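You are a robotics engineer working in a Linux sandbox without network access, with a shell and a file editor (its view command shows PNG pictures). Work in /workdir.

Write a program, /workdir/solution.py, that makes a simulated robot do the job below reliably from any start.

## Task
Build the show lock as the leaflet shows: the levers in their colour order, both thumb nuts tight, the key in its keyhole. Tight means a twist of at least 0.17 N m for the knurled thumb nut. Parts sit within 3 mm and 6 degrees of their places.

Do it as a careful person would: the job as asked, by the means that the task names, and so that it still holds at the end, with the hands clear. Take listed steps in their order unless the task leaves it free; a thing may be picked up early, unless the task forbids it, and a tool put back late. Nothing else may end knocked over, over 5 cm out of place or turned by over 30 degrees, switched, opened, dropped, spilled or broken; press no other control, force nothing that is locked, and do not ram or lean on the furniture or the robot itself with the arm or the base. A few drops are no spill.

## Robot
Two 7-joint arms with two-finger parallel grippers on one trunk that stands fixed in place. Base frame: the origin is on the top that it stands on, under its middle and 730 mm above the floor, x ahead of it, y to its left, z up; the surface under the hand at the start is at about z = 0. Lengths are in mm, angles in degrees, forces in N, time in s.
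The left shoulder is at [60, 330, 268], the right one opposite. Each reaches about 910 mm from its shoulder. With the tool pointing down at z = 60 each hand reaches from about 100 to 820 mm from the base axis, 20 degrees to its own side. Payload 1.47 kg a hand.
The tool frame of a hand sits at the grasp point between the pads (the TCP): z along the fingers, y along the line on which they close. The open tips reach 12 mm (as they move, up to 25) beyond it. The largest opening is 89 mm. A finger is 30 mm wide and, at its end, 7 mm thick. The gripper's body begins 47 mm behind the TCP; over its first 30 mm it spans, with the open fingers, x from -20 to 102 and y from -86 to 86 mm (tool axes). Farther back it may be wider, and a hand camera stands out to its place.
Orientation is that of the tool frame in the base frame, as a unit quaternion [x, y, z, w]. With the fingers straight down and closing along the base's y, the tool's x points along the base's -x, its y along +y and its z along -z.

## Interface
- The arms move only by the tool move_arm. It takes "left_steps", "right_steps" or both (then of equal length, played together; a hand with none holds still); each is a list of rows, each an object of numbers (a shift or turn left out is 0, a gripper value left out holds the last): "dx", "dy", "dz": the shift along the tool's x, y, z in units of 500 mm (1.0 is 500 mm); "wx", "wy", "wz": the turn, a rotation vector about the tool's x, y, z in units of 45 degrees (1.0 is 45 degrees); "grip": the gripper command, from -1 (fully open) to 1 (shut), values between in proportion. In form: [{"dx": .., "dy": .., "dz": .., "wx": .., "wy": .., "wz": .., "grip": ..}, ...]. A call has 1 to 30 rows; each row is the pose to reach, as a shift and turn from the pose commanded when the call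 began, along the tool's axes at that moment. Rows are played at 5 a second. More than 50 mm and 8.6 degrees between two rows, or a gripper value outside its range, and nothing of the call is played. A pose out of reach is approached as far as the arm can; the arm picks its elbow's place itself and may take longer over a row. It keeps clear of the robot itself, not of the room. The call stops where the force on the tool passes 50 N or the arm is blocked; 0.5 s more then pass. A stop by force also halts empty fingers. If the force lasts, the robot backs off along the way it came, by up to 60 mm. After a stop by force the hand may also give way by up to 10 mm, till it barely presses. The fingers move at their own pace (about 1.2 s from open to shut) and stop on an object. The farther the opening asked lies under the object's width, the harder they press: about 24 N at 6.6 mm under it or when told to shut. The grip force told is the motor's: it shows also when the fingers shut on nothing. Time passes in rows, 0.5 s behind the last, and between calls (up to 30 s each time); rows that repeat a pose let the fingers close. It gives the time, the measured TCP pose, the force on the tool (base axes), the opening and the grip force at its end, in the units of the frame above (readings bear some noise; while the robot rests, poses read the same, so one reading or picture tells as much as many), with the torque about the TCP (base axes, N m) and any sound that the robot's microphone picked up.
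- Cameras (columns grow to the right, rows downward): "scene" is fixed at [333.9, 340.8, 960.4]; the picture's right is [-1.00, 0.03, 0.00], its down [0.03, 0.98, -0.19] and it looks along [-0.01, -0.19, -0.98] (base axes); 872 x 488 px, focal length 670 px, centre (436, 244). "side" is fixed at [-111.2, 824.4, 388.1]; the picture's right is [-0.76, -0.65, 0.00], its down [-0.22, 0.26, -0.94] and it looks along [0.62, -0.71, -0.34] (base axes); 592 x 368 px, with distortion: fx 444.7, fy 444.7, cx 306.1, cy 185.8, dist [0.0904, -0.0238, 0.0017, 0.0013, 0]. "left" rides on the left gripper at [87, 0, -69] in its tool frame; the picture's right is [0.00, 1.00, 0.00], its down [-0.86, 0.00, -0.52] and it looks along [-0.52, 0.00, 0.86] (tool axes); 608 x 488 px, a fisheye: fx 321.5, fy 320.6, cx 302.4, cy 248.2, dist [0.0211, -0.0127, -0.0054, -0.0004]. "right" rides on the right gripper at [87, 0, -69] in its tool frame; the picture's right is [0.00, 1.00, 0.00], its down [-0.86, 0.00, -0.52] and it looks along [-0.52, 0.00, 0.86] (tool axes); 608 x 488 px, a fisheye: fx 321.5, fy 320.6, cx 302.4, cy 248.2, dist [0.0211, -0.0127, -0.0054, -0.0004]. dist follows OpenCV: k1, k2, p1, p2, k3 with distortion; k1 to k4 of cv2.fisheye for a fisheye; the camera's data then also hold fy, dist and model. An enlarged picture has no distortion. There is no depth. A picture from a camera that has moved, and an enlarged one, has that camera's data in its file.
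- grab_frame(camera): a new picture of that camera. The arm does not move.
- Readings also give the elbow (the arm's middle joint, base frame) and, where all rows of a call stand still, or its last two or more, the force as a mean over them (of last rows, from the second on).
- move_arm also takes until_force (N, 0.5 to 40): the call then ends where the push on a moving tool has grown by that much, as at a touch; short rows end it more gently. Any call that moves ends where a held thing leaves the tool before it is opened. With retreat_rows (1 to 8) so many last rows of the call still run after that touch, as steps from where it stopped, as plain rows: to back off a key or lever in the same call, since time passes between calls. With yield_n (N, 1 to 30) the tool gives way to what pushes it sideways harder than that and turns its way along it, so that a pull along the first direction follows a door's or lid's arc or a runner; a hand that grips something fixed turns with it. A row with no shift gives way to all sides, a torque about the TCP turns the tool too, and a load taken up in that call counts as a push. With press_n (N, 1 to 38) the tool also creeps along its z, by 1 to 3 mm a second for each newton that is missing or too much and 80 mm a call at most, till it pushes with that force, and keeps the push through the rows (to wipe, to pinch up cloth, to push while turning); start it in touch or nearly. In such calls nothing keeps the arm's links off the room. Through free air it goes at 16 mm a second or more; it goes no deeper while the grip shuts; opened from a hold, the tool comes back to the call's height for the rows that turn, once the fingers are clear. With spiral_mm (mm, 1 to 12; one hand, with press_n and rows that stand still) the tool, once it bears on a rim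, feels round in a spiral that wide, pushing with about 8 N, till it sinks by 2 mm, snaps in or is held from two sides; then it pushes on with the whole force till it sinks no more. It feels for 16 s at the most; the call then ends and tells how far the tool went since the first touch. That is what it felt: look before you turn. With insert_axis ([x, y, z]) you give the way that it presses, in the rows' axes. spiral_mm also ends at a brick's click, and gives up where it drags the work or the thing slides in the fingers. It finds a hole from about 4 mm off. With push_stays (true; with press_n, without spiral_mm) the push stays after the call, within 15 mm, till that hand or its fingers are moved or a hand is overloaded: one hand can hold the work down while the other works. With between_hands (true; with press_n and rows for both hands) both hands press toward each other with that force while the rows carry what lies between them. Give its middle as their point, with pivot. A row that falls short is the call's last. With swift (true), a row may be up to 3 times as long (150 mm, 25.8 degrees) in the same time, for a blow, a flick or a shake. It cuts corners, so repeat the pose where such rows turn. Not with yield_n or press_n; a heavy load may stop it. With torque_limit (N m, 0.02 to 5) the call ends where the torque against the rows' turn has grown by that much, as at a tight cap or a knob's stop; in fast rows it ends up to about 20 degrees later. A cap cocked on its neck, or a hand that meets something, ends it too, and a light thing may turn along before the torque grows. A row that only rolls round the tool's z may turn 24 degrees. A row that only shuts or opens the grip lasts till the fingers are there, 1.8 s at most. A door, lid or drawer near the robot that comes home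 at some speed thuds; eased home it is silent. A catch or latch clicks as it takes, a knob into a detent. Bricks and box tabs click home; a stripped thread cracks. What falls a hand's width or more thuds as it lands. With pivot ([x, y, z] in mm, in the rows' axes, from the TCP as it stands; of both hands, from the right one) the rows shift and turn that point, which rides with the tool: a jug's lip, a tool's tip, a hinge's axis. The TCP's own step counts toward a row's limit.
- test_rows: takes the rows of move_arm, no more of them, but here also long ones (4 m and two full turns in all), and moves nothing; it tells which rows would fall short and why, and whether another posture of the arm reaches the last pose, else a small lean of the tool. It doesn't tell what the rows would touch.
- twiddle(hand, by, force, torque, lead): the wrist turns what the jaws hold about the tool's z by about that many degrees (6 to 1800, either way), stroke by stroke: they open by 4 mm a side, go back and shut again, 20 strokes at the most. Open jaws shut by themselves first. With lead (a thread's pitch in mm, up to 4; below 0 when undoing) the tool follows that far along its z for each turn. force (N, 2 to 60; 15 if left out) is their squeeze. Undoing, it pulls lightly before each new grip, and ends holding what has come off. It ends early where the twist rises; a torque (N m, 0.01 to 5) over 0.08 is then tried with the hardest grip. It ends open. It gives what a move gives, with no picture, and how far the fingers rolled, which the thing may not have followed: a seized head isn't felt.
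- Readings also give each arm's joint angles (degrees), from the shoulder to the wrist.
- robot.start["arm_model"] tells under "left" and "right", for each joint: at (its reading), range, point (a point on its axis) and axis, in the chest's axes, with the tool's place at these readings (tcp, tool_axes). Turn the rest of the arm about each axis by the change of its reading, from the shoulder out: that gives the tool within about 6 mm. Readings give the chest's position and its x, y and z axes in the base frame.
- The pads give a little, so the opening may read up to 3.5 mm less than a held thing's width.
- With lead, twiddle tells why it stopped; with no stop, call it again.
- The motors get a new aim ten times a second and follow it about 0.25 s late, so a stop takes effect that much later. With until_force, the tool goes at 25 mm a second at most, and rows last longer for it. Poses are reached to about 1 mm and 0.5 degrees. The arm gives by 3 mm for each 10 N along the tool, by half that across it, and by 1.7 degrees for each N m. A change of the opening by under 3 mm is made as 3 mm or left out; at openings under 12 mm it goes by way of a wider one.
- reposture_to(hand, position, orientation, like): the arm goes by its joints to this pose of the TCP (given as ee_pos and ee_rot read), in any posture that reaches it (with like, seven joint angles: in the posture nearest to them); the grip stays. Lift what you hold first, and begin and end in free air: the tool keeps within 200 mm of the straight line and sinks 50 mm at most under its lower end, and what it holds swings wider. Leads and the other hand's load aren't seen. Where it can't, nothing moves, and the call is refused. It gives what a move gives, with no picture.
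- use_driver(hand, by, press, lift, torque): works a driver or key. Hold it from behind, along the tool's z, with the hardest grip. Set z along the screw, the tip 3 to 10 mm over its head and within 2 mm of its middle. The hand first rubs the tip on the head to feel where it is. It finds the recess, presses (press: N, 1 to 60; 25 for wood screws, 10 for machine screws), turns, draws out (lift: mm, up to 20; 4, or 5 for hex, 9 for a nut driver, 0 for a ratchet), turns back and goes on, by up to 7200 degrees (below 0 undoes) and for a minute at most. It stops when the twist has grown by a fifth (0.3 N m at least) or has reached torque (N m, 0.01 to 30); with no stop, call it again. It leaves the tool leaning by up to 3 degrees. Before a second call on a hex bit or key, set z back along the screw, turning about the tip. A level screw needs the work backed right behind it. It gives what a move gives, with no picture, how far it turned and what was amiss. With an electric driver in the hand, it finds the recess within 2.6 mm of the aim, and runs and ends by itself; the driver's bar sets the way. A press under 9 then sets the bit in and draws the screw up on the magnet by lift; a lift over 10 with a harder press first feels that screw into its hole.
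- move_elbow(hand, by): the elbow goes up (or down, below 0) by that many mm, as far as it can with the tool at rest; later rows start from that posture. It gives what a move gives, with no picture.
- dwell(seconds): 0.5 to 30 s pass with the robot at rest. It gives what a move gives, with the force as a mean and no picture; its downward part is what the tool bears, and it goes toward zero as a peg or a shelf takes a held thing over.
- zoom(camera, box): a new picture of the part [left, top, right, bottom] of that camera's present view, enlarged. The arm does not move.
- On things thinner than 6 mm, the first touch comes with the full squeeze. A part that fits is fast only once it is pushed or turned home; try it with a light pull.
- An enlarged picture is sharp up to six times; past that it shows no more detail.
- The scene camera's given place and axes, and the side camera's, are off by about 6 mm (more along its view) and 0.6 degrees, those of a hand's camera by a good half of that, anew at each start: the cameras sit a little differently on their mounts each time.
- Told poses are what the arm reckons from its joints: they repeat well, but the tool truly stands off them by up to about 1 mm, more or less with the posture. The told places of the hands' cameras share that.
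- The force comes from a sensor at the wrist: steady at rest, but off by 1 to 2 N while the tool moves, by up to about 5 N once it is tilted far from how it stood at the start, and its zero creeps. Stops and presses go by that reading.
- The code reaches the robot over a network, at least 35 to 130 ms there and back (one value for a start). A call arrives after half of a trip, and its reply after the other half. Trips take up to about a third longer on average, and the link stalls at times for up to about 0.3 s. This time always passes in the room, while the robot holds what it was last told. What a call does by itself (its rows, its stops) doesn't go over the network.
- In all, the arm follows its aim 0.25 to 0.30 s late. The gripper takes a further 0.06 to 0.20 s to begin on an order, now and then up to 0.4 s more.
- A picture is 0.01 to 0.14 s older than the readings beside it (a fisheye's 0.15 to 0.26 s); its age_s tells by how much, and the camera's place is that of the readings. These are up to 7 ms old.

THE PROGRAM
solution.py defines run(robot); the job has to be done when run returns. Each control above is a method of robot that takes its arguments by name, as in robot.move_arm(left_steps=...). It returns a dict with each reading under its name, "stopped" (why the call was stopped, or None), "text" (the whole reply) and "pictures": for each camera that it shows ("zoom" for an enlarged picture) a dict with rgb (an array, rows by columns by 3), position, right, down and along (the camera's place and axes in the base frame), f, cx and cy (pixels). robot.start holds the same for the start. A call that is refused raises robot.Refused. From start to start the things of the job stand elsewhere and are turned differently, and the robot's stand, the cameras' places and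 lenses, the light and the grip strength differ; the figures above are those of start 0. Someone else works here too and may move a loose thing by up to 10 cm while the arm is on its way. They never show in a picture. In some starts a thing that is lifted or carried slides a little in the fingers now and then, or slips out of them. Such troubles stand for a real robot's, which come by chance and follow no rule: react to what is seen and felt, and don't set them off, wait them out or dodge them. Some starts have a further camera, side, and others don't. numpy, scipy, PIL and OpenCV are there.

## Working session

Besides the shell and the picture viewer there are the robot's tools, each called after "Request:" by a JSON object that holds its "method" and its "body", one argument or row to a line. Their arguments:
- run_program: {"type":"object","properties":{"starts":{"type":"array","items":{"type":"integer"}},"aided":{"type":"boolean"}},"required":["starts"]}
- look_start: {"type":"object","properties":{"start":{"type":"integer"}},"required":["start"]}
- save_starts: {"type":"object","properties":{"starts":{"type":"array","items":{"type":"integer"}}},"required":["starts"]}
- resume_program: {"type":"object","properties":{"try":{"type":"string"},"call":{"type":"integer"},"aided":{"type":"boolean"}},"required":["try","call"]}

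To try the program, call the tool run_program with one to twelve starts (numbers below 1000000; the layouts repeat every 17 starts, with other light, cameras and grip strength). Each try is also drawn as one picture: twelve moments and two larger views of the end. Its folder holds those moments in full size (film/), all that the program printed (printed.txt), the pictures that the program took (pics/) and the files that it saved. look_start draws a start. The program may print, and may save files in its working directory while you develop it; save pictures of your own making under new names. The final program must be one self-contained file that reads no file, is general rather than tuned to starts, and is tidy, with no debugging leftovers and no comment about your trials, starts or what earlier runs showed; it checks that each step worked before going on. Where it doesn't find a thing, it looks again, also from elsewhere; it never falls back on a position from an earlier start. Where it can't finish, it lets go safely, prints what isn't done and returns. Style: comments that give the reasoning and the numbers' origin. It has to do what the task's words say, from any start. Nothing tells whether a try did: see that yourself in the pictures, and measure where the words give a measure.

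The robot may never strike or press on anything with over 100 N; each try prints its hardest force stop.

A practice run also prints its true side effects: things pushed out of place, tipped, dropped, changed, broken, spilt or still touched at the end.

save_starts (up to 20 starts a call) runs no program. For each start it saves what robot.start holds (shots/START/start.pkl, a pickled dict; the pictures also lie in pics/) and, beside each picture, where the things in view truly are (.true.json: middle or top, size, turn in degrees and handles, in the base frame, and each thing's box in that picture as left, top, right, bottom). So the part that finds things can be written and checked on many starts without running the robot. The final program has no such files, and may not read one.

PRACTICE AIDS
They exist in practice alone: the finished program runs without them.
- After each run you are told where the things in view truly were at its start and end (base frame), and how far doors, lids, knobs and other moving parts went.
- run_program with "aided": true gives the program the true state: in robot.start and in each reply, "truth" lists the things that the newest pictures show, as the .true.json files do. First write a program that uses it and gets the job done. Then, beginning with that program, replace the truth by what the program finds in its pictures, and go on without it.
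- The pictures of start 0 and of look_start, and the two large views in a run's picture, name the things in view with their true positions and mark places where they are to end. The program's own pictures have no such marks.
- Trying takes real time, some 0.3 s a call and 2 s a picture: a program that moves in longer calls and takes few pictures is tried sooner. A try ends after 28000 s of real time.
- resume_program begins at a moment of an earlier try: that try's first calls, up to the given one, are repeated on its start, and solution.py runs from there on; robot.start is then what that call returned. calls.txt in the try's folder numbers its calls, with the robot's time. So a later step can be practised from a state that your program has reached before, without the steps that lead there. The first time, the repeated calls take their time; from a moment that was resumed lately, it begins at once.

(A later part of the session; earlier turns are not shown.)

```bash
cd /workdir && cat src/00_head.py src/10_geometry.py src/20_shapes.py src/25_parts.py
```

```text
"""Builds the show lock as its leaflet shows.

The hand cameras do all the seeing. Each thing has an edge model; colour says where to look,
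and fitting the model to an enlarged picture says exactly where it is. The cameras are first
calibrated on the lock case. Before a part goes in, the part in the fingers and the case are
measured from the same spot, so that slips and the arm's own errors cancel. Every step is
checked by touch and by sight before the next begins.

Sizes were measured on close pictures of the parts, seats on the leaflet's view from above.
"""
from collections import namedtuple
from dataclasses import dataclass, field

import cv2
import numpy as np
from numpy.linalg import inv
from scipy.optimize import least_squares
from scipy.spatial.transform import Rotation


class Trouble(Exception):
    """A step did not work out; it may be worth another attempt."""


# ---------------------------------------------------------------------------------------
# Poses: 4 x 4 matrices, millimetres and degrees
# ---------------------------------------------------------------------------------------

def pose(x=0.0, y=0.0, z=0.0, yaw=0.0, pitch=0.0, roll=0.0):
    T = np.eye(4)
    T[:3, :3] = Rotation.from_euler("ZYX", [yaw, pitch, roll], degrees=True).as_matrix()
    T[:3, 3] = x, y, z
    return T


def step(v):
    """The pose of a 6-vector: a shift and a rotation vector in degrees."""
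    T = np.eye(4)
    T[:3, :3] = cv2.Rodrigues(np.radians(np.asarray(v[3:], float)))[0]
    T[:3, 3] = v[:3]
    return T


def between(A, B):
    """The 6-vector that leads from A to B, in A's axes."""
    D = inv(A) @ B
    return np.r_[D[:3, 3], Rotation.from_matrix(D[:3, :3]).as_rotvec(degrees=True)]


def apply(T, points):
    return np.asarray(points, float) @ T[:3, :3].T + T[:3, 3]


def raised(T, dz):
    return pose(z=dz) @ T


def yaw_of(T):
    return np.degrees(np.arctan2(T[1, 0], T[0, 0]))


def lean_of(T):
    """Angle between the pose's z axis and straight up."""
    return np.degrees(np.arccos(np.clip(T[2, 2], -1, 1)))


def wrap(angle, period=360.0):
    return (angle + period / 2) % period - period / 2


def downward(x, y, z, yaw, tilt=0.0):
    """Tool pointing down, its camera looking toward yaw; tilt swings the fingers that way."""
    return pose(x, y, z, yaw, pitch=180 - tilt)


# ---------------------------------------------------------------------------------------
# Shapes: stacks of prisms, whose edges are matched with the pictures
# ---------------------------------------------------------------------------------------

def arc(x, y, r, a0=0.0, a1=360.0):
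    a = np.radians(np.linspace(a0, a1, int(abs(a1 - a0) / 7.5) + 2))
    return np.c_[x + r * np.cos(a), y + r * np.sin(a)]


def rect(x0, x1, y0, y1, r=0.0):
    return np.vstack([arc(x1 - r, y0 + r, r, -90, 0), arc(x1 - r, y1 - r, r, 0, 90),
                      arc(x0 + r, y1 - r, r, 90, 180), arc(x0 + r, y0 + r, r, 180, 270)])


def outline(*pieces):
    return np.vstack(pieces).astype(float)


def keyhole(x, y, r, width, length):
    """A round hole with a slot that runs toward -y."""
    a = np.degrees(np.arcsin(width / 2 / r))
    return outline(arc(x, y, r, a - 90, 270 - a),
                   [x - width / 2, y - length], [x + width / 2, y - length])


def prism(outer, z0, z1, holes=(), edges="top"):
    """Outlines run anticlockwise; edges names the rims that show well: top, foot, both, none."""
    return dict(outer=outer, holes=holes, z0=z0, z1=z1, edges=edges)


class Shape:
    CELL = 0.25

    def __init__(self, *prisms, spacing=1.0):
        self.prisms = prisms
        corners = np.vstack([p["outer"] for p in prisms])
        self.low = np.r_[corners.min(0), min(p["z0"] for p in prisms)]
        self.high = np.r_[corners.max(0), max(p["z1"] for p in prisms)]
        self.centre = (self.low + self.high) / 2
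        self.radius = np.linalg.norm(corners - self.centre[:2], axis=1).max()
        self.corners = np.vstack([np.c_[p["outer"], np.full(len(p["outer"]), p[z])]
                                  for p in prisms for z in ("z0", "z1")])
        self._sample_edges(spacing)
        self._fill_cells()

    def _sample_edges(self, spacing):
        rows = [np.zeros((0, 9))]
        for p in self.prisms:
            rims = []
            if p["edges"] in ("top", "both"):
                rims += [(p["outer"], p["z1"])] + [(h[::-1], p["z1"]) for h in p["holes"]]
            if p["edges"] in ("foot", "both"):
                rims.append((p["outer"], p["z0"]))
            for line, z in rims:
                sides = np.roll(line, -1, 0) - line
                lengths = np.linalg.norm(sides, axis=1)
                ends = np.cumsum(lengths)
                count = max(12, int(ends[-1] / spacing))
                s = (np.arange(count) + 0.5) * ends[-1] / count
                i = np.searchsorted(ends, s)
                t = sides[i] / lengths[i, None]
                xy = line[i] + t * (s - ends[i] + lengths[i])[:, None]
                flat = np.zeros(count)
                rows.append(np.c_[xy, flat + z, t, flat, t[:, 1], -t[:, 0], flat])
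        self.points, self.tangents, self.outward = np.split(np.vstack(rows), 3, axis=1)

    def _fill_cells(self):
        """For each cell of the plan: the heights between which there is material."""
        self.origin = self.low[:2] - 1
        width, height = ((self.high[:2] + 1 - self.origin) / self.CELL).astype(int) + 1
        self.bottom = np.full((height, width), np.inf, np.float32)
        self.top = np.full((height, width), -np.inf, np.float32)
        for p in self.prisms:
            mask = np.zeros((height, width), np.uint8)
            for line, value in [(p["outer"], 1)] + [(h, 0) for h in p["holes"]]:
                cells = np.round((line - self.origin) / self.CELL * 16).astype(np.int32)
                cv2.fillPoly(mask, [cells], value, shift=4)
            self.bottom[mask > 0] = np.minimum(self.bottom[mask > 0], p["z0"])
            self.top[mask > 0] = np.maximum(self.top[mask > 0], p["z1"])

    def contains(self, points):
        cells = np.round((points[..., :2] - self.origin) / self.CELL).astype(int)
        i = np.clip(cells[..., 1], 0, self.top.shape[0] - 1)
        j = np.clip(cells[..., 0], 0, self.top.shape[1] - 1)
        return (points[..., 2] > self.bottom[i, j]) & (points[..., 2] < self.top[i, j])

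    def hides(self, points, eye):
        """Which points this shape hides from the eye (both in the shape's frame)."""
        rays = eye - points
        rays[np.abs(rays) < 1e-9] = 1e-9
        a, b = (self.low - points) / rays, (self.high - points) / rays
        enter = np.maximum(np.minimum(a, b).max(1), 0)
        leave = np.minimum(np.maximum(a, b).min(1), 1)
        hidden = np.zeros(len(points), bool)
        hit = leave > enter
        t = enter[hit, None] + (leave - enter)[hit, None] * np.linspace(0.01, 0.99, 60)
        hidden[hit] = self.contains(points[hit, None] + t[..., None] * rays[hit, None]).any(1)
        return hidden


# ---------------------------------------------------------------------------------------
# The lock. The case's frame: middle of its board on the table, x toward the notched wall
# ---------------------------------------------------------------------------------------

FLOOR, RIM, STUD_TOP = 22.7, 46.7, 62.0
PIVOT, FOLLOWER_SEAT, KEYWAY = (-22, 2), (-45, 26), (2, -27)
STUDS = (-50, -32), (50, 19.5)


def case_shape():
    wall = outline([64, -9.6], [61.1, -9.6], arc(58.7, -40.7, 2.4, 0, -90),
                   arc(-58.7, -40.7, 2.4, -90, -180), arc(-58.7, 40.7, 2.4, 180, 90),
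                   arc(58.7, 40.7, 2.4, 90, 0), arc(58.7, 40.7, 5.3, 0, 90),
                   arc(-58.7, 40.7, 5.3, 90, 180), arc(-58.7, -40.7, 5.3, 180, 270),
                   arc(58.7, -40.7, 5.3, 270, 360))
    fittings = [prism(arc(*FOLLOWER_SEAT, 9.6), FLOOR, 26.2, [arc(*FOLLOWER_SEAT, 7.8)]),
                prism(outline(arc(*KEYWAY, 10.4, -72, 252), arc(*KEYWAY, 8.1, 247, -67)),
                      FLOOR, 26.7),
                prism(arc(*PIVOT, 3), FLOOR, 44, edges="none"),
                prism(arc(*PIVOT, 1.85), FLOOR, 46.5)]
    fittings += [prism(arc(4, y, 1.15), FLOOR, 32.9) for y in (27.4, 38.6)]
    for stud in STUDS:
        fittings += [prism(arc(*stud, 4.7), FLOOR, 46.9),
                     prism(arc(*stud, 3), FLOOR, STUD_TOP - 1.5, edges="none"),
                     prism(arc(*stud, 2), FLOOR, STUD_TOP)]
    return Shape(prism(rect(-84.75, 84.75, -61.75, 61.75), 0, 19.05),
                 prism(rect(-64, 64, -46, 46, 5.3), 19.05, FLOOR, edges="foot"),
                 prism(wall, FLOOR, RIM), prism(rect(61.1, 64, 13.6, 25.3), FLOOR, RIM),
                 *fittings, spacing=1.5)


CASE = case_shape()
LATCH = Shape(prism(outline([-51, -5.8], [-46.2, -5.8], [-46.2, -2.85], [23.1, -2.85],
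                            [23.1, 2.85], [-46.2, 2.85], [-46.2, 5.8], [-51, 5.8]), 0, 8),
              prism(outline([23.1, -6.7], [51, -6.7], [51, -5.1], [41, 6.7], [23.1, 6.7]), 0, 20),
              spacing=0.7)
BOLT = Shape(prism(outline([-56, -8], arc(-20, -10, 5, 156, 24), [18.5, -8], [18.5, 8], [-56, 8]),
                   0, 3.55, [rect(-47.5, -28.5, -3.5, 3.5, 3.49)]),
             prism(rect(18.5, 56, -10.8, 10.8), 0, 20.55, edges="both"),
             prism(rect(-5, -0.9, -2.35, 2.35), 0, 21.5), spacing=0.8)
FOLLOWER = Shape(prism(arc(0, 0, 6.6), 0, 9.3, edges="foot"),
                 prism(outline(arc(0, 0, 9.5, -71.3, 71.3), arc(0, 11, 3.05, 0, 180),
                               arc(0, 0, 9.5, 108.7, 251.3), arc(0, -11, 3.05, 180, 360)),
                       9.3, 16.2, edges="both"),
                 prism(arc(0, 0, 6.8), 16.2, 32, [rect(-4.05, 4.05, -4.05, 4.05)]), spacing=0.5)
SLEEVE = Shape(prism(outline(arc(0, 0, 7.5, -72.1, 252.1), arc(0, 0, 3.82, 233, -53)), 0, 23,
                     edges="both"), spacing=0.4)
LEVER = Shape(prism(outline(arc(-21, 0, 8.47, 110, 250), [-4.5, -15], arc(25.9, -11.9, 3.1, -90, 0),
                            arc(25.9, 11.9, 3.1, 0, 90), [-4.5, 15]), 0, 3,
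                    [arc(-21, 0, 3.48), rect(4.5, 11.45, -9.15, 5.65),
                     rect(16.5, 23.45, -9.15, 5.65)]), spacing=0.7)
COLLAR = Shape(prism(arc(0, 0, 7.5), 0, 4.6, [arc(0, 0, 3.45)], edges="both"), spacing=0.4)
COVER = Shape(prism(rect(-64, 64, -46, 46, 5.15), 0, 3.95,
                    [arc(*FOLLOWER_SEAT, 7.8), keyhole(*KEYWAY, 4.2, 5.1, 12.55),
                     *(arc(*stud, 3.72) for stud in STUDS)], edges="both"),
              prism(arc(-4, 10, 7), 3.95, 18.6, edges="none"),
              prism(arc(-4, 10, 8.47), 18.6, 22.05, edges="both"))
NUT = Shape(prism(arc(0, 0, 7), 0, 4, [arc(0, 0, 3)], edges="none"),
            prism(arc(0, 0, 11.5), 4, 13, [arc(0, 0, 3.3)]), spacing=0.5)
BLOCK = Shape(prism(rect(-22, 22, -22, 22, 3.2), 0, 30, [keyhole(0, 3.85, 3.6, 3.65, 12.35)]),
              spacing=0.8)
KEY = Shape(prism(arc(0, 0, 3), 0, 54, edges="foot"), prism(rect(-1.5, 1.5, -11, -2), 1, 19),
            prism(rect(-2, 2, -12.75, 12.75), 52, 77.3, edges="none"), spacing=0.3)
KEY_IN_BLOCK = pose(0, 4.1, 6, roll=2)
```

```bash
cd /workdir && cat src/30_vision.py src/35_colour.py src/40_arm.py
```

```text
# ---------------------------------------------------------------------------------------
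# Pictures: projecting, searching for a shape, fitting it
# ---------------------------------------------------------------------------------------

class View:
    """One picture and its camera; fix is the camera's true pose in the frame of its told one."""

    def __init__(self, picture, fix=np.eye(4), blockers=()):
        self.picture = picture
        self.told = np.eye(4)
        axes = np.array([picture[k] for k in ("right", "down", "along")]).T
        self.told[:3, :3] = Rotation.from_matrix(axes).as_matrix()
        self.told[:3, 3] = picture["position"]
        self.pose = self.told @ fix
        self.blockers = list(blockers)
        self.image = cv2.GaussianBlur(picture["rgb"].astype(np.float32), (0, 0), 0.8)

    @property
    def eye(self):
        return self.pose[:3, 3]

    def project(self, points):
        p = self.picture
        x, y, z = np.moveaxis((points - self.eye) @ self.pose[:3, :3], -1, 0)
        if p.get("model") == "fisheye":
            r = np.hypot(x, y) + 1e-9
            angle = np.arctan2(r, z)
            scale = angle * np.polyval(np.r_[p["dist"][::-1], 1], angle ** 2) / r
        else:
            scale = 1 / np.maximum(z, 1e-3)
        return np.stack([p["cx"] + p["f"] * scale * x,
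                         p["cy"] + p.get("fy", p["f"]) * scale * y], -1)

    def covers(self, uv, margin=4):
        height, width = self.image.shape[:2]
        return ((uv > margin) & (uv < [width - margin, height - margin])).all(-1)

    def colours(self, uv):
        """Colours at an (n, m, 2) array of picture coordinates; pixel centres lie at halves."""
        return cv2.remap(self.image, (uv - 0.5).astype(np.float32), None, cv2.INTER_LINEAR,
                         borderMode=cv2.BORDER_REPLICATE)

    def clear_of(self, points, things):
        clear = np.ones(len(points), bool)
        for shape, T in things:
            clear &= ~shape.hides(apply(inv(T), points), apply(inv(T), self.eye))
        return clear

    def shows(self, shape, T, others=()):
        """Which of the shape's edge points are in the picture and not hidden."""
        points = apply(T, shape.points + 0.45 * shape.outward + [0, 0, 0.1])
        seen = self.covers(self.project(points))
        seen[seen] = self.clear_of(points[seen], [(shape, T), *others, *self.blockers])
        return seen


def find_edges(view, points, tangents, reach):
    """Looks across each expected edge, reach mm to either side, for the real one.

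    Returns the picture's normals (in mm per pixel) and how far off each edge is (mm, or nan).
    """
    uv = view.project(points)
    along = view.project(points + 0.1 * tangents) - uv
    along /= np.linalg.norm(along, axis=1, keepdims=True) + 1e-12
    across = along[:, ::-1] * [1, -1]
    mm = np.linalg.norm(points - view.eye, axis=1, keepdims=True) / view.picture["f"]
    span = max(reach / np.median(mm), 2.5)
    offsets = np.arange(-int(span) - 2, int(span) + 3)
    line = uv[:, None] + offsets[:, None] * across[:, None]
    profile = sum(view.colours(line + k * along[:, None]) for k in (-2, 0, 2)) / 3
    slope = np.linalg.norm(profile[:, 2:] - profile[:, :-2], axis=2) / 2
    left, middle, right = slope[:, :-2], slope[:, 1:-1], slope[:, 2:]
    # 2.5 grey levels a pixel stand clear of the grain; nearness counts for more than strength.
    peaks = (middle >= left) & (middle > right) & (middle > 2.5)
    merit = peaks * np.sqrt(middle) * np.exp(-(offsets[2:-2] / span) ** 2)
    k = merit.argmax(1)
    a, b, c = (s[np.arange(len(k)), k] for s in (left, middle, right))
    offset = offsets[2:-2][k] + (a - c) / np.minimum(2 * (a - 2 * b + c), -1e-6)
    return across * mm, np.where(peaks.any(1), offset * mm[:, 0], np.nan)


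Fit = namedtuple("Fit", "pose score count")


def fit(shape, T, views, freedom, reach=2.5, others=(), prior=None, axes=np.eye(4)):
    """Moves the shape from pose T until its edges lie on those of the pictures.

    freedom is how far (mm, degrees) it may plausibly be from prior, or T, along and about
    axes, which ride on the shape. The score is the share of its visible edge that is found
    within 0.3 mm or 1.3 pixels.
    """
    prior = T if prior is None else prior
    stiffness = np.diag(1 / np.square(freedom))
    nudges = [axes @ step(0.01 * e) @ inv(axes) for e in np.eye(6)]
    for n, span in enumerate(np.r_[np.geomspace(reach, 0.5, 7), 0.5, 0.5]):
        if n % 4 == 0:
            seen = [v.shows(shape, T, others) for v in views]
        slopes, misses, limits = [np.zeros((0, 6))], [[]], [[]]
        for view, mask in zip(views, seen):
            if mask.any():
                local = shape.points[mask]
                points = apply(T, local)
                normals, miss = find_edges(view, points, shape.tangents[mask] @ T[:3, :3].T, span)
                uv = view.project(points)
                slopes.append(np.stack([((view.project(apply(T @ d, local)) - uv) * normals).sum(1)
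                                        for d in nudges], 1) * 100)
                misses.append(miss)
                limits.append(np.maximum(0.3, 1.3 * np.linalg.norm(normals, axis=1)))
        J, miss, limit = np.vstack(slopes), np.concatenate(misses), np.concatenate(limits)
        found = np.isfinite(miss)
        if found.sum() < 10:
            return Fit(T, 0.0, 0)
        J, miss, move = J[found], miss[found], np.zeros(6)
        strayed = between(prior @ axes, T @ axes)
        for _ in range(4):
            # Neighbouring points err alike, so each counts as a measurement good to 0.4 mm.
            weight = 1 / (1 + ((miss - J @ move) / (0.35 * span)) ** 2) ** 2 / 0.4 ** 2
            move = np.linalg.solve((J.T * weight) @ J + stiffness,
                                   (J.T * weight) @ miss - stiffness @ strayed)
        T = T @ axes @ step(move) @ inv(axes)
    return Fit(T, (np.abs(miss - J @ move) < limit[found]).sum() / len(found), len(found))


def best_fit(shape, starts, *arguments, **options):
    return max((fit(shape, T, *arguments, **options) for T in starts), key=lambda f: f.score)


def plan_grid(x, y, z, half_x, half_y, cell):
    gx, gy = np.meshgrid(np.arange(-half_x, half_x, cell), np.arange(-half_y, half_y, cell))
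    return np.stack([gx + x, gy + y, np.full_like(gx, z)], -1)


def search(shape, view, poses, spread, best=5):
    """Slides each of the poses (all about one spot) up to spread mm in x and y over the picture.

    The picture is flattened onto the plane of the shape's edges, where a shift of the shape is
    a shift of its image. Edge directions are compared as doubled angles, so that it does not
    matter which side is the brighter. Returns the best few distinct poses.
    """
    cell = np.clip(shape.radius / 70, 0.3, 1.0)
    spot = apply(poses[0], np.r_[shape.centre[:2], np.median(shape.points[:, 2])])
    slant = np.linalg.norm(view.eye[:2] - spot[:2]) / (view.eye[2] - spot[2])
    half = shape.radius + 4 + slant * np.ptp(shape.points[:, 2])
    uv = view.project(plan_grid(*spot, half + spread, half + spread, cell))
    flat = cv2.GaussianBlur(view.colours(uv), (0, 0), 0.8)
    g = cv2.Sobel(flat, cv2.CV_32F, 1, 0) / 8 + 1j * cv2.Sobel(flat, cv2.CV_32F, 0, 1) / 8
    field = (g ** 2).sum(2) / ((np.abs(g) ** 2).sum(2) + 4.0 ** 2) * view.covers(uv)
    field = cv2.GaussianBlur(np.dstack([field.real, field.imag]).astype(np.float32), (0, 0), 1.2)
    size = int(2 * half / cell)

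    def flatten(points):
        rays = points - view.eye
        return ((view.eye + rays * ((spot[2] - view.eye[2]) / rays[:, 2:]))[:, :2]
                - spot[:2] + half) / cell

    results = []
    for T in poses:
        facing = (shape.outward * (apply(inv(T), view.eye) - shape.points)).sum(1) > 0
        use = facing | (shape.points[:, 2] > shape.low[2])
        at = flatten(apply(T, shape.points[use]))
        d = flatten(apply(T, shape.points[use] + 0.1 * shape.tangents[use])) - at
        angle = 2 * np.arctan2(d[:, 1], d[:, 0]) + np.pi
        j, i = np.clip(np.round(at).astype(int), 0, size - 1).T
        template = np.zeros((size, size, 2), np.float32)
        np.add.at(template, (i, j), np.c_[np.cos(angle), np.sin(angle)] / len(i))
        _, value, _, (dx, dy) = cv2.minMaxLoc(cv2.matchTemplate(field, template, cv2.TM_CCORR))
        results.append((value, pose(dx * cell - spread, dy * cell - spread) @ T))
    chosen = []
    for _, T in sorted(results, key=lambda r: -r[0]):
        if len(chosen) < best and all(np.abs(between(T, U)).max() > 5 for U in chosen):
            chosen.append(T)
    return chosen


# ---------------------------------------------------------------------------------------
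# Colours, which say where to look
# ---------------------------------------------------------------------------------------

# Ranges of hue (degrees), saturation and brightness, once the mat is scaled to MAT.
MAT = np.array([96.0, 122.0, 99.0])
COLOURS = {
    "mat": ((85, 175), (0.11, 0.34), (45, 165)),
    "red": ((-15, 11), (0.45, 1), (90, 999)),
    "copper": ((11, 29), (0.5, 1), (90, 999)),
    "wood": ((20, 38), (0.28, 0.62), (95, 999)),
    "brass": ((37, 62), (0.42, 1), (75, 999)),
    "green": ((100, 160), (0.35, 1), (80, 999)),
    "blue": ((195, 240), (0.3, 1), (80, 999)),
    "purple": ((255, 310), (0.25, 1), (80, 999)),
    "steel": ((-30, 330), (0, 0.17), (125, 999)),
    "black": ((-30, 330), (0, 0.35), (0, 88)),
}


def mat_colour(rgb):
    """The mat is the one big greenish area; it tells the light and the camera's colour cast."""
    r, g, b = np.moveaxis(rgb.astype(float), -1, 0)
    return np.median(rgb[(g > 1.1 * r) & (g > 1.05 * b) & (g > 40)], axis=0)


def coloured(rgb, mat, name):
    hsv = cv2.cvtColor((rgb * (MAT / mat)).astype(np.float32), cv2.COLOR_RGB2HSV)
    hsv[..., 0] = (hsv[..., 0] + 30) % 360 - 30
    low, high = np.transpose(COLOURS[name])
    return ((hsv >= low) & (hsv <= high)).all(-1)


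# ---------------------------------------------------------------------------------------
# An arm with its gripper and camera
# ---------------------------------------------------------------------------------------

OPEN = 88.7
CARRY = 165.0       # TCP height at which any held part passes over the key, the tallest thing
ELBOW_ROOM = 240.0  # from this distance to its shoulder on, a hand can take any twist


def tip_reach(gap):
    """How far the finger tips reach beyond the TCP (felt on the table at these openings)."""
    return np.interp(gap, [0, 13, 22, 31, 40, 53, 67, OPEN],
                     [24.8, 25.5, 25.4, 25.0, 24.4, 22.8, 19.8, 12.0])


def finger_shape(gap):
    """Both fingers in the tool's frame: a plate, and a narrower backing that ends short of it."""
    tip, y = tip_reach(gap), gap / 2
    return Shape(*(prism(rect(-half, half, *sorted((side * near, side * far))), tip - 60, end,
                         edges="none")
                   for side in (1, -1)
                   for half, near, far, end in ((15.5, y + 0.3, y + 7.5, tip + 0.5),
                                                (8.5, y + 7, y + 14, tip - 6))))


def hand_points(gap):
    """Points on the hand's outside, in the tool's frame, for keeping it clear of things."""
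    tip, y = tip_reach(gap), gap / 2
    half = [(x, y + out, tip - up) for x in (-15, -7, 0, 7, 15) for out in (0, 7) for up in (0, 15)]
    half += [(x, y + 13, tip - 7) for x in (-8, 0, 8)]
    half += [(x, y + out, tip - up) for x in (-14, 14) for out, up in ((0, 39), (14, 40))]
    half += [(0, y + 30, tip - 55), (0, y + 47, tip - 66)]
    half += [(x, b, z) for b in (0, 25, 48) for x, z in ((-20, -47), (24, -47))]
    half += [(x, b, z) for b in (0, 22) for x, z in ((-56, -76), (-56, -116), (68, -72),
                                                     (87, -57), (105, -66), (105, -100))]
    half += [(45 * np.cos(a), 45 * np.sin(a), z) for a in np.linspace(0, np.pi, 5)
             for z in (-130, -190)]
    return np.vstack([half, np.multiply(half, [1, -1, 1])])


def eased(length, stride):
    """Shares of a way, row by row: speeding up and slowing down, no row longer than stride."""
    n = int(1.5 * length / stride) + 2
    u = np.arange(1, n + 1) / n
    return u * u * (3 - 2 * u)


class Arm:
    def __init__(self, robot, side, readings):
        self.robot, self.side, self.readings = robot, side, readings
        self.sign = 1 if side == "left" else -1
        self.shoulder = np.add(robot.start["arm_model"][side]["point"][0],
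                               robot.start["chest position"])
        self.lens = robot.start["pictures"][side]
        self.mount = inv(self.pose) @ View(self.lens).told
        self.fix, self.calibrated = np.eye(4), False

    # --- readings

    def call(self, name, **arguments):
        reply = getattr(self.robot, name)(**arguments)
        self.readings.update({k: v for k, v in reply.items() if k.startswith(("left_", "right_"))})
        return reply

    @property
    def pose(self):
        T = np.eye(4)
        T[:3, :3] = Rotation.from_quat(self.readings[self.side + "_ee_rot"]).as_matrix()
        T[:3, 3] = self.readings[self.side + "_ee_pos"]
        return T

    @property
    def gap(self):
        return self.readings[self.side + "_finger_gap"]

    @property
    def joints(self):
        return self.readings[self.side + "_joint angles"]

    # --- plain moves

    def rows(self, poses):
        rows, start, last = [], self.pose, np.zeros(3)
        for T in poses:
            v = between(start, T)
            other_way = v[3:] * (1 - 360 / (np.linalg.norm(v[3:]) + 1e-9))
            last = min(v[3:], other_way, key=lambda w: np.linalg.norm(w - last))
            rows.append(dict(zip(("dx", "dy", "dz", "wx", "wy", "wz"),
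                                 np.r_[v[:3] / 500, last / 45].tolist())))
        return {self.side + "_steps": rows}

    def play(self, poses, **options):
        """Runs through the poses; returns why it was stopped, if it was."""
        for i in range(0, len(poses), 30):
            stopped = self.call("move_arm", **self.rows(poses[i:i + 30]), **options)["stopped"]
            if stopped:
                return stopped
        return None

    def line(self, target, stride=30.0, start=None):
        start = self.pose if start is None else start
        v = between(start, target)
        length = max(np.linalg.norm(v[:3]), np.linalg.norm(v[3:]) * stride / 6)
        return [start @ step(v * s) for s in eased(length, stride)]

    def run(self, poses):
        stopped = self.play(poses)
        if stopped:
            raise Trouble(f"the {self.side} arm was stopped: {stopped}")

    def move(self, target, stride=30.0):
        self.run(self.line(target, stride) + [target] * 2)

    def settle(self, target):
        """The motors' aim comes in steps of 1 mm and 0.46 degrees; this finds the nearest."""
        if np.abs(between(self.pose, target)).max() > 2:
            self.move(target, 12)
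        for _ in range(4):
            shift, turn = (target - self.pose)[:3, 3], between(self.pose, target)[3:]
            shift *= np.abs(shift) > 0.55
            turn *= np.abs(turn) > 0.33
            if not shift.any() and not turn.any():
                return
            self.run([pose(*shift) @ self.pose @ step(np.r_[0, 0, 0, turn])] * 3)

    def feel(self, target, force=4.0, stride=2.0):
        """Goes straight to the target but stops at a touch; returns the way that is left."""
        start = self.pose
        v = between(start, target)
        n = int(np.linalg.norm(v[:3]) / stride) + 1
        self.play([start @ step(v * k / n) for k in range(1, n + 1)] + [target], until_force=force)
        return between(self.pose, target)[:3] @ v[:3] / (np.linalg.norm(v[:3]) + 1e-9)

    def set_gap(self, gap):
        grip = float(np.clip(1 - 2 * gap / OPEN, -1, 1))
        self.call("move_arm", **{self.side + "_steps": [{"grip": grip}] * 2})

    # --- longer ways

    def polar(self, T):
        """Bearing and distance from the shoulder, height, the wrist's twist, and its lean."""
        dx, dy = T[:2, 3] - self.shoulder[:2]
        bearing, yaw = np.degrees(np.arctan2(dy, dx)), yaw_of(T) + 180
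        lean = between(downward(*T[:3, 3], yaw), T)[3:]
        return np.r_[bearing, np.hypot(dx, dy), T[2, 3], wrap(yaw - bearing - 180), lean]

    def from_polar(self, p):
        a = np.radians(p[0])
        x, y = self.shoulder[:2] + p[1] * np.array([np.cos(a), np.sin(a)])
        return downward(x, y, p[2], p[3] + p[0] + 180) @ step(np.r_[0, 0, 0, p[4:]])

    def way(self, goal):
        """Up, round the shoulder and down. The wrist never twists through its end stop."""
        a, b = self.polar(self.pose), self.polar(goal)
        joint = self.sign * self.joints[6]
        a[3] = joint + wrap(a[3] - joint)
        corners = [a, *(np.maximum(p, np.r_[-999, ELBOW_ROOM, CARRY, [-999] * 4]) for p in (a, b)), b]
        poses = []
        for p, q in zip(corners, corners[1:]):
            d = q - p
            turn = np.linalg.norm(np.r_[d[0] + d[3], d[4:]]) + np.linalg.norm(d[4:]) / 2
            length = max(np.linalg.norm([np.radians(d[0]) * max(p[1], q[1]), d[1], d[2]]), 5 * turn)
            if length > 0.5:
                poses += [self.from_polar(p + d * s) for s in eased(length, 38)]
        return poses + [goal]

    def reaches(self, goal, *then):
        poses = self.way(goal)
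        keep = np.unique(np.linspace(0, len(poses) - 1, 30 - len(then)).round().astype(int))
        try:
            reply = self.robot.test_rows(**self.rows([poses[i] for i in keep] + list(then)))
        except self.robot.Refused:
            return False
        return "every row is in reach" in reply["text"]

    def travel(self, goal):
        self.run(self.way(goal) + [goal])

    def unwind(self):
        """Long ways can wind the shoulder's joints against each other, toward their stops."""
        if abs(self.joints[2]) > 70:
            bearing, _, _, twist = self.polar(self.pose)[:4]
            twist = np.clip(twist, -120, 120)
            T = self.from_polar([bearing, 370, 300, twist, 0, 0, 0])
            self.travel(T)
            self.call("reposture_to", hand=self.side, position=T[:3, 3].tolist(),
                      orientation=Rotation.from_matrix(T[:3, :3]).as_quat().tolist(),
                      like=[float(-self.sign * bearing), -20, 0, 120, 0, 75,
                            float(self.sign * twist)])

    def strain(self, T):
        """A rough measure of how awkward a pose is; infinite if it is not worth testing."""
        wrist = np.linalg.norm(apply(T, [0, 0, -300])[:2] - self.shoulder[:2])
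        if not 150 < wrist < 735:
            return np.inf
        twist = abs(self.polar(T)[3])
        return (max(0, ELBOW_ROOM - wrist) / 10 + max(0, wrist - 650) / 12
                + max(0, twist - 140) / 10 + twist / 300)

    # --- seeing

    def aiming_at(self, point, distance, twist, tilt):
        """The tool pose at which the camera looks straight at the point."""
        T = downward(0, 0, 0, self.polar(pose(*point))[0] + 180 + twist, tilt)
        camera = T @ self.mount
        return pose(*(point - apply(camera, [0, 0, distance]))) @ T

    def rest(self):
        """A picture is up to 0.26 s older than its pose, so the arm has to stand still first."""
        self.call("dwell", seconds=0.5)

    def view(self, picture):
        return View(picture, self.fix, [(finger_shape(self.gap), self.pose)])

    def look(self):
        return self.view(self.call("grab_frame", camera=self.side)["pictures"][self.side])

    def look_closely(self, points, margin):
        """An enlarged picture that just holds the points, with a margin (mm) round them."""
        lens = View(self.lens)
        lens.pose = self.pose @ self.mount @ self.fix
        height, width = lens.image.shape[:2]
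        uv = np.clip(lens.project(points), 0, [width, height])
        margin *= self.lens["f"] / np.linalg.norm(points.mean(0) - lens.eye)
        half = np.clip(np.ptp(uv, axis=0).max() / 2 + margin, width / 12, height / 2)
        middle = np.clip((uv.min(0) + uv.max(0)) / 2, half, [width - half, height - half])
        box = np.r_[middle - half, middle + half].tolist()
        return self.view(self.call("zoom", camera=self.side, box=box)["pictures"]["zoom"])
```

```bash
cd /workdir && cat src/45_job.py src/50_table.py src/60_bench.py
```

```text
# ---------------------------------------------------------------------------------------
# The job: which parts, in what order, where they go and how they are held
# ---------------------------------------------------------------------------------------

# pose is the tool's in the part's frame; a grip that is not direct only serves to bring the
# part to a better place on the table.
Grip = namedtuple("Grip", "pose width direct")
ALL_ROUND = range(0, 360, 20)


def grips(x, y, tip, width, yaws, direct=True, tilts=()):
    """Grips with the finger tips at (x, y, tip): upright, and tilted for tight corners."""
    reach = tip_reach(width)
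    found = [Grip(downward(x, y, tip + reach, yaw), width, direct) for yaw in yaws]
    for tilt in tilts:
        # The pads' lower corner goes as low as the tips would, and they hold 7.5 mm above it.
        inset = 7.5 / (np.sin(np.radians(abs(tilt))) + np.cos(np.radians(tilt)))
        shift = pose(x=np.sign(tilt) * (inset - 15), z=inset - reach)
        found += [Grip(downward(x, y, tip + 7.5, yaw, tilt) @ shift, width, False) for yaw in yaws]
    return found


@dataclass(eq=False)
class Part:
    name: str
    shape: Shape
    colour: str
    patch: tuple           # least and greatest area of that colour, seen from above
    period: int = 360      # it is the same after this turn; 0 if it is round
    rests: tuple = (0,)    # heights at which it may lie
    seat: np.ndarray = None  # its place in the case
    entry: float = 0.0     # height of its underside just above what it has to go into or over
    grips: list = field(default_factory=list)
    pose: np.ndarray = None  # on the table, or in the case once it is seated
    seated: bool = False

    @property
    def turns(self):
        return range(0, 360, self.period) if self.period else ALL_ROUND


def parts_in_order():
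    tilts = (20, 30, 40, -30, -45)
    parts = [
        # No finger fits between latch and wall, so it is held where its head sticks out.
        Part("latch bar", LATCH, "steel", (300, 1800), seat=pose(25, 33, FLOOR), entry=RIM + 3,
             grips=grips(43, 0, 3, 13.4, [0]) + grips(33, 0, 2, 13.4, [0, 180], False, tilts)
             + grips(37, -3, 10, 27.9, [90, 270], False, tilts)),
        # The pivot stands at the very end of the bolt's slot; 0.3 mm inward gives it room.
        Part("bolt", BOLT, "brass", (1300, 4000), seat=pose(21.7, 2, FLOOR), entry=RIM + 3,
             grips=grips(37.25, 0, 7, 37.5, [90, 270], True, tilts)
             + grips(35, 0, 2, 21.6, [0, 180], False, tilts)),
        # Holding the sleeve 3 mm off centre keeps the fingers from the wall.
        Part("sleeve", SLEEVE, "copper", (50, 600), seat=pose(*KEYWAY, FLOOR), entry=FLOOR + 7,
             grips=grips(0, 3, 13, 15, [90, 270], True, tilts)),
        Part("follower", FOLLOWER, "brass", (130, 900), 180, seat=pose(*FOLLOWER_SEAT, FLOOR),
             entry=FLOOR + 7, grips=grips(0, 0, 25.3, 13.6, ALL_ROUND)
             + grips(0, 0, 18, 13.6, ALL_ROUND, False, tilts))]
    # Levers are held at the window end, where the fingers miss the sleeve.
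    for layer, name in enumerate(("red", "blue", "gold", "green", "purple")):
        parts.append(Part(name + " lever", LEVER, name.replace("gold", "brass"), (700, 2200),
                          rests=(18, 0), seat=pose(-1, 2, FLOOR + 3.55 + 3 * layer), entry=RIM + 3,
                          grips=grips(27, 0, -1.5, 30, [0, 180])))
    parts += [
        Part("collar", COLLAR, "steel", (40, 330), 0, (18, 0), pose(*PIVOT, FLOOR + 18.55), RIM + 3,
             grips(0, 0, 0.8, 15, ALL_ROUND)),
        Part("cover", COVER, "black", (130, 750), rests=(18, 9, 0), seat=pose(0, 0, RIM + 0.1),
             entry=STUD_TOP + 3, grips=grips(-4, 10, 8, 17, [0, 180]))]
    parts += [Part("nut", NUT, "brass", (250, 750), 0, seat=pose(*stud, RIM + 4.05),
                   entry=STUD_TOP + 3, grips=grips(0, 0, 2, 23, ALL_ROUND, True, tilts))
              for stud in STUDS]
    return parts + [Part("key", KEY, "wood", (1200, 3800), seat=pose(*KEYWAY, FLOOR),
                         entry=RIM + 8, grips=grips(0, 0, 57, 4, [90, 270]))]


# ---------------------------------------------------------------------------------------
# The table from above: where the hand has room
# ---------------------------------------------------------------------------------------

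class TableMap:
    CELL = 2.0

    def __init__(self, feet):
        self.grid = plan_grid(330, 150, 0, 430, 610, self.CELL)
        self.free = np.zeros(self.grid.shape[:2], bool)
        self.white = self.free.copy()
        self.feet = feet

    def add(self, view):
        """Wherever one picture shows the mat, nothing stands."""
        uv = view.project(self.grid)
        rays = self.grid - view.eye
        good = view.covers(uv) & (np.hypot(rays[..., 0], rays[..., 1]) < -1.3 * rays[..., 2])
        rgb, mat = view.colours(uv), mat_colour(view.image)
        self.free |= opened(coloured(rgb, mat, "mat") & good, 4)
        self.white |= opened(coloured(rgb, mat, "steel") & good, 4)

    def cells(self, points):
        return np.round((points[..., :2] - self.grid[0, 0, :2]) / self.CELL).astype(np.int32)

    def explain(self, shape, T):
        """What the pictures showed here is a known thing, which is drawn wherever it now is."""
        mask = np.zeros(self.free.shape, np.uint8)
        cv2.fillConvexPoly(mask, cv2.convexHull(self.cells(apply(T, shape.corners))), 1)
        mask = cv2.dilate(mask, disc(9)) > 0
        self.white &= ~mask
        if T[2, 3] < 5:
            self.free |= mask

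    def room(self, things, clutter):
        """Returns a function: by how many mm (up to 16) do these points miss everything?

        clutter is the height assumed for whatever is neither mat nor known. White paper beyond
        the parts is a leaflet, which rises 1.6 mm for each mm, up to 270 mm.
        """
        x = self.grid[..., 0]
        paper = np.cumsum(self.white & ~self.free & (x > 450), axis=1) > 0
        slope = np.minimum(1.6 * self.CELL * np.cumsum(paper, axis=1), 270)
        heights = (np.maximum(slope, clutter) * ~self.free).astype(np.float32)
        for centre, radius in self.feet:
            heights[np.linalg.norm(self.grid[..., :2] - centre, axis=2) < radius] = 999
        for shape, T in things:
            for p in shape.prisms:
                top = apply(T, np.c_[p["outer"], np.full(len(p["outer"]), p["z1"])])
                layer = cv2.fillPoly(np.zeros_like(heights), [self.cells(top)], top[:, 2].max())
                heights = np.maximum(heights, layer)
        margins = np.array([0, 2, 4, 6, 10, 16])
        layers = np.array([cv2.dilate(heights, disc(m + 1)) for m in margins])

        def room(points):
            j, i = np.clip(self.cells(points), 0, np.array(heights.shape[::-1]) - 1).T
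            clear = (np.maximum(points[:, 2], 0.1) > layers[:, i, j]).all(1)
            return margins[clear].max(initial=-1)
        return room


def disc(size):
    return cv2.getStructuringElement(cv2.MORPH_ELLIPSE, (int(size), int(size)))


def opened(mask, size):
    return cv2.morphologyEx(mask.astype(np.uint8), cv2.MORPH_OPEN, np.ones((size, size))) > 0


def patches(view, part):
    """Places where the picture shows about as much of the part's colour as the part has."""
    cell, half = 1.2, 0.8 * view.eye[2]
    height = part.rests[0] + (30 if part.shape in (CASE, KEY) else 0.6 * part.shape.high[2])
    grid = plan_grid(*view.eye[:2], height, half, half, cell)
    uv = view.project(grid)
    seen = view.covers(uv) & (np.linalg.norm(grid[..., :2] - view.eye[:2], axis=2) < half)
    seen &= ~finger_shadow(view, uv)
    rgb, mat = view.colours(uv), mat_colour(view.image)
    ground = coloured(rgb, mat, "mat")
    wood = coloured(rgb, mat, "wood")
    mask = opened(coloured(rgb, mat, part.colour) & ~ground & seen, 2).astype(np.uint8)
    mask = cv2.morphologyEx(mask, cv2.MORPH_CLOSE, disc(7 if part.shape is LATCH else 3))
    _, labels, stats, centres = cv2.connectedComponentsWithStats(mask)
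    cut = set(labels[cv2.dilate((~seen).astype(np.uint8), disc(5)) > 0])
    found = []
    for label, (_, _, width, depth, count) in enumerate(stats):
        compact = max(width, depth) * cell < 2 * part.shape.radius + part.shape.high[2] + 4
        if label not in cut and compact and part.patch[0] < count * cell ** 2 < part.patch[1]:
            spot = grid[0, 0] + np.r_[centres[label] * cell, 0]
            near = (np.linalg.norm(grid - spot, axis=2) < part.shape.radius + 25) & seen
            # Things lie on the mat or on wooden rests; the leaflet's pictures do not.
            if (ground | wood * (len(part.rests) > 1))[near].mean() > 0.3:
                found.append(spot)
    return sorted(found, key=lambda spot: np.linalg.norm(spot - view.eye))


def finger_shadow(view, uv):
    mask = np.zeros(view.image.shape[:2], np.uint8)
    for shape, T in view.blockers:
        for side in (shape.corners[:, 1] > 0, shape.corners[:, 1] < 0):
            corners = view.project(apply(T, shape.corners[side])).astype(np.int32)
            cv2.fillConvexPoly(mask, cv2.convexHull(corners), 1)
    return cv2.remap(cv2.dilate(mask, disc(9)), uv.astype(np.float32), None, cv2.INTER_NEAREST) > 0


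def recognise(part, view, spot):
    """Tries the part at every turn and resting height about the spot where its colour is."""
    shape = BLOCK if part.shape is KEY else part.shape
    mark = {CASE: (0, 0, 30), BLOCK: (0, 0, 30), COVER: (-4, 10, 16), LATCH: (10, 0, 12),
            BOLT: (6, 0, 12)}.get(shape, (0, 0, 0.6 * shape.high[2]))
    leans = [(0, 0)]
    yaws = np.arange(0, part.period, np.clip(150 / shape.radius, 2.5, 10)) if part.period else [0]
    fits = []
    for rest in part.rests:
        if shape is COVER:
            # It may have slid half off its rest.
            leans = [(12, 0), (-12, 0), (0, 14), (0, -14)] if rest == 9 else [(0, 0)]
        ray = spot - view.eye
        at = pose(*(view.eye + ray * (rest + mark[2] - view.eye[2]) / ray[2]))
        poses = [at @ pose(0, 0, 0, yaw, *lean) @ inv(pose(*mark)) for yaw in yaws for lean in leans]
        starts = search(shape, view, poses, 6 + 0.15 * shape.radius, 4)
        fits.append(best_fit(shape, starts, [view], lying_freedom(shape)))
    return max(fits, key=lambda f: f.score)


def lying_freedom(shape):
    if shape is COVER:
        return 9, 9, 9, 9, 9, 9
    return 9, 9, (5 if shape is CASE else 0.5), 0.3, 0.3, 9


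# ---------------------------------------------------------------------------------------
# Finding things
# ---------------------------------------------------------------------------------------

# Spots that the left camera looks down on, with the wrist's twist. The first six cover the
# table; the others show it again from other sides.
LOOKOUTS = [(300, 180, 135), (270, 400, 135), (470, 370, 135), (470, 140, 135), (430, -70, 90),
            (250, -40, 135), (250, 130, -120), (350, -120, -90), (430, 120, -120),
            (420, 330, -120), (290, 340, -120), (330, 230, 90)]
SURE = 0.68  # wrong shapes and wrong turns score under 0.6, right ones over 0.75


class Bench:
    """Knows where everything is, and looks again when it does not."""

    def __init__(self, robot):
        readings = dict(robot.start)
        self.left, self.right = Arm(robot, "left", readings), Arm(robot, "right", readings)
        self.active = self.right
        self.case = Part("case", CASE, "black", (7000, 19000))
        self.parts = parts_in_order()
        self.block = None
        # The arms' feet, and the camera's post between them.
        self.map = TableMap([(self.left.shoulder[:2], 64), (self.right.shoulder[:2], 64),
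                             ((0, 0), 52)])

    def things(self, but=None):
        """Shapes and poses of all that is known."""
        known = [(p.shape, self.where(p)) for p in [self.case, *self.parts]
                 if p is not but and p.pose is not None]
        return known + ([] if self.block is None else [(BLOCK, self.block)])

    def where(self, part):
        return self.case.pose @ part.pose if part.seated else part.pose

    def inside(self, but=None):
        """What is in the case and hides its edges; the cover is clear."""
        return [(p.shape, self.where(p)) for p in self.parts
                if p.seated and p is not but and p.shape is not COVER]

    def park(self, arm):
        twist = np.clip(arm.polar(arm.pose)[3], -130, 130)
        arm.travel(arm.from_polar([55 if arm is self.left else -25, 400, 330, twist, 0, 0, 0]))

    def use(self, arm):
        """One arm works at a time; the other waits off to its side."""
        if arm is not self.active:
            self.park(self.active)
            self.active = arm
        arm.unwind()
        if not arm.calibrated and self.case.pose is not None:
            self.calibrate(arm)

    def calibrate(self, arm):
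        """Finds the camera's true place: only from there does the case seem to keep still."""
        told, seen = [], []
        # Were the case always in mid-picture, its turn could not be told from the camera's.
        for twist, dx, dy in ((140, 50, 0), (70, 0, 50), (0, 50, -50), (-70, 0, -50), (-140, 50, 50)):
            for tilt, side in ((-10, 1), (-10, -1), (-28, 1), (10, -1)):
                spot = self.case.pose[:3, 3] + [side * dx, side * dy, 30]
                T = arm.aiming_at(spot, 250, twist, tilt)
                if arm.reaches(T):
                    arm.travel(T)
                    arm.rest()
                    view = arm.look_closely(apply(self.case.pose, CASE.corners), 14)
                    starts = search(CASE, view, [self.case.pose @ pose(yaw=a) for a in (-2, 0, 2)],
                                    20, 1)
                    found = best_fit(CASE, [raised(starts[0], dz) for dz in range(-8, 9, 2)], [view],
                                     (20, 20, 20, 2, 2, 5), others=self.inside())
                    if found.score > SURE:
                        told.append(view.told)
                        seen.append(inv(view.pose) @ found.pose)
                    break

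        def misfit(v):
            # A degree counts as 2 mm. The last terms: the case stands on the table, and the
            # camera is within some 4 mm and 0.4 degrees of its told place.
            fix, case = step(v[:6]), self.case.pose @ step(v[6:])
            return np.concatenate([between(case, T @ fix @ S) * [1, 1, 1, 2, 2, 2]
                                   for T, S in zip(told, seen)]
                                  + [[0.3 * case[2, 3]], 0.04 * v[:3], 0.4 * v[3:6]])

        solved = least_squares(misfit, np.zeros(12))
        if len(told) < 3 or np.abs(solved.fun).max() > 1.5:
            self.case.pose = None
            raise Trouble(f"the {arm.side} camera could not be calibrated")
        arm.fix, arm.calibrated = step(solved.x[:6]), True
        self.case.pose = self.case.pose @ step(solved.x[6:])

    def scan(self, arm, wanted):
        """Looks for the wanted things from where the arm is."""
        arm.rest()
        view = arm.look()
        if arm.calibrated:
            self.map.add(view)
        for part in wanted:
            for spot in patches(view, part):
                taken = any(np.linalg.norm(apply(T, shape.centre)[:2] - spot[:2]) < 14
                            for shape, T in self.things() if shape not in (CASE, COVER))
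                if part.pose is None and not taken:
                    radius = 32 if part.shape is KEY else part.shape.radius
                    found = recognise(part, arm.look_closely(spot[None], 1.25 * radius + 10), spot)
                    if found.score > SURE:
                        self.note(part, found.pose)

    def note(self, part, T):
        if part.shape is KEY:
            self.block, T = T, T @ KEY_IN_BLOCK
        part.pose = T

    def survey(self, wanted, lookouts, at_least=0):
        for n, (x, y, twist) in enumerate(lookouts):
            missing = [p for p in wanted if p.pose is None]
            if not missing and n >= at_least:
                break
            self.use(self.left)
            T = self.left.aiming_at(np.array([x, y, 0.0]), 380, twist, -28)
            if self.left.reaches(T):
                self.left.travel(T)
                self.scan(self.left, missing)
        for shape, T in self.things():
            self.map.explain(shape, T)

    def find(self, part):
        """Looks for a thing that is not where it was: first right here, then everywhere."""
        part.pose = None
        if part.shape is KEY:
            self.block = None
        self.scan(self.active, [part])
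        here = self.active.pose[:2, 3]
        self.survey([part], sorted(LOOKOUTS, key=lambda spot: np.linalg.norm(spot[:2] - here)))
        if part.pose is None:
            raise Trouble(f"the {part.name} is nowhere to be seen")

    def look_at_loose(self, arm, part):
        """Measures a loose part from close by; False if it has gone."""
        shape, T = (BLOCK, self.block) if part.shape is KEY else (part.shape, part.pose)
        view = arm.look_closely(apply(T, shape.corners), 10)
        starts = [T] + search(shape, view, [T @ pose(yaw=a) for a in (-3, 0, 3)], 8, 2)
        found = best_fit(shape, starts, [view], lying_freedom(shape))
        if found.score > SURE - 0.08:
            self.note(part, found.pose)
        return found.score > SURE - 0.08

    def look_at_case(self, arm, held=()):
        """Measures the case with this arm's camera; False if it has gone."""
        view = arm.look()
        found = best_fit(CASE, [raised(self.case.pose, dz) for dz in (0, -1, 1)], [view],
                         (3, 3, 1, 0.3, 0.3, 2), 2, self.inside() + list(held))
        if found.score > 0.55:
            self.case.pose = found.pose
        return found.score > 0.55

    def look_at_seated(self, arm, part, expected):
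        """The part's pose in the case, or None if it is not about where it is expected."""
        T = self.case.pose @ expected
        view = arm.look_closely(apply(T, part.shape.corners), 8)
        found = fit(part.shape, T, [view], (2, 2, 0.5, 0.5, 0.5, 3), 2,
                    [(CASE, self.case.pose)] + self.inside(part))
        return inv(self.case.pose) @ found.pose if found.score > 0.45 else None

    def look_at_held(self, arm, part, grip):
        """The grip as it really is. The pads fix three of its six freedoms."""
        T = arm.pose @ inv(grip.pose)
        view = arm.look_closely(apply(T, part.shape.corners), 7)
        pads = grip.pose @ pose(z=tip_reach(grip.width) - 6)
        spin = 6 if part.shape.radius < 16 or part.shape is COVER else 0.7
        options = dict(others=[(CASE, self.case.pose)] + self.inside(), axes=pads)
        found = fit(part.shape, T, [view], (1, 0.5, 0.4, 0.5, 1, spin), 2, **options)
        if found.score < SURE or np.abs(between(T @ pads, found.pose @ pads))[:3].max() > 1.5:
            slid = [T @ pads @ pose(x, 0, z, pitch=pitch) @ inv(pads) for x in (-4, 0, 4)
                    for z in (0, 3, 6) for pitch in (-10, 0, 10)]
            other = best_fit(part.shape, slid, [view], (5, 0.5, 5, 0.5, 8, spin), **options)
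            found = other if other.score > found.score + 0.03 else found
        if found.score < 0.45:
            raise Trouble(f"the {part.name} is not in the fingers as it should be")
        return grip._replace(pose=inv(found.pose) @ arm.pose)
```

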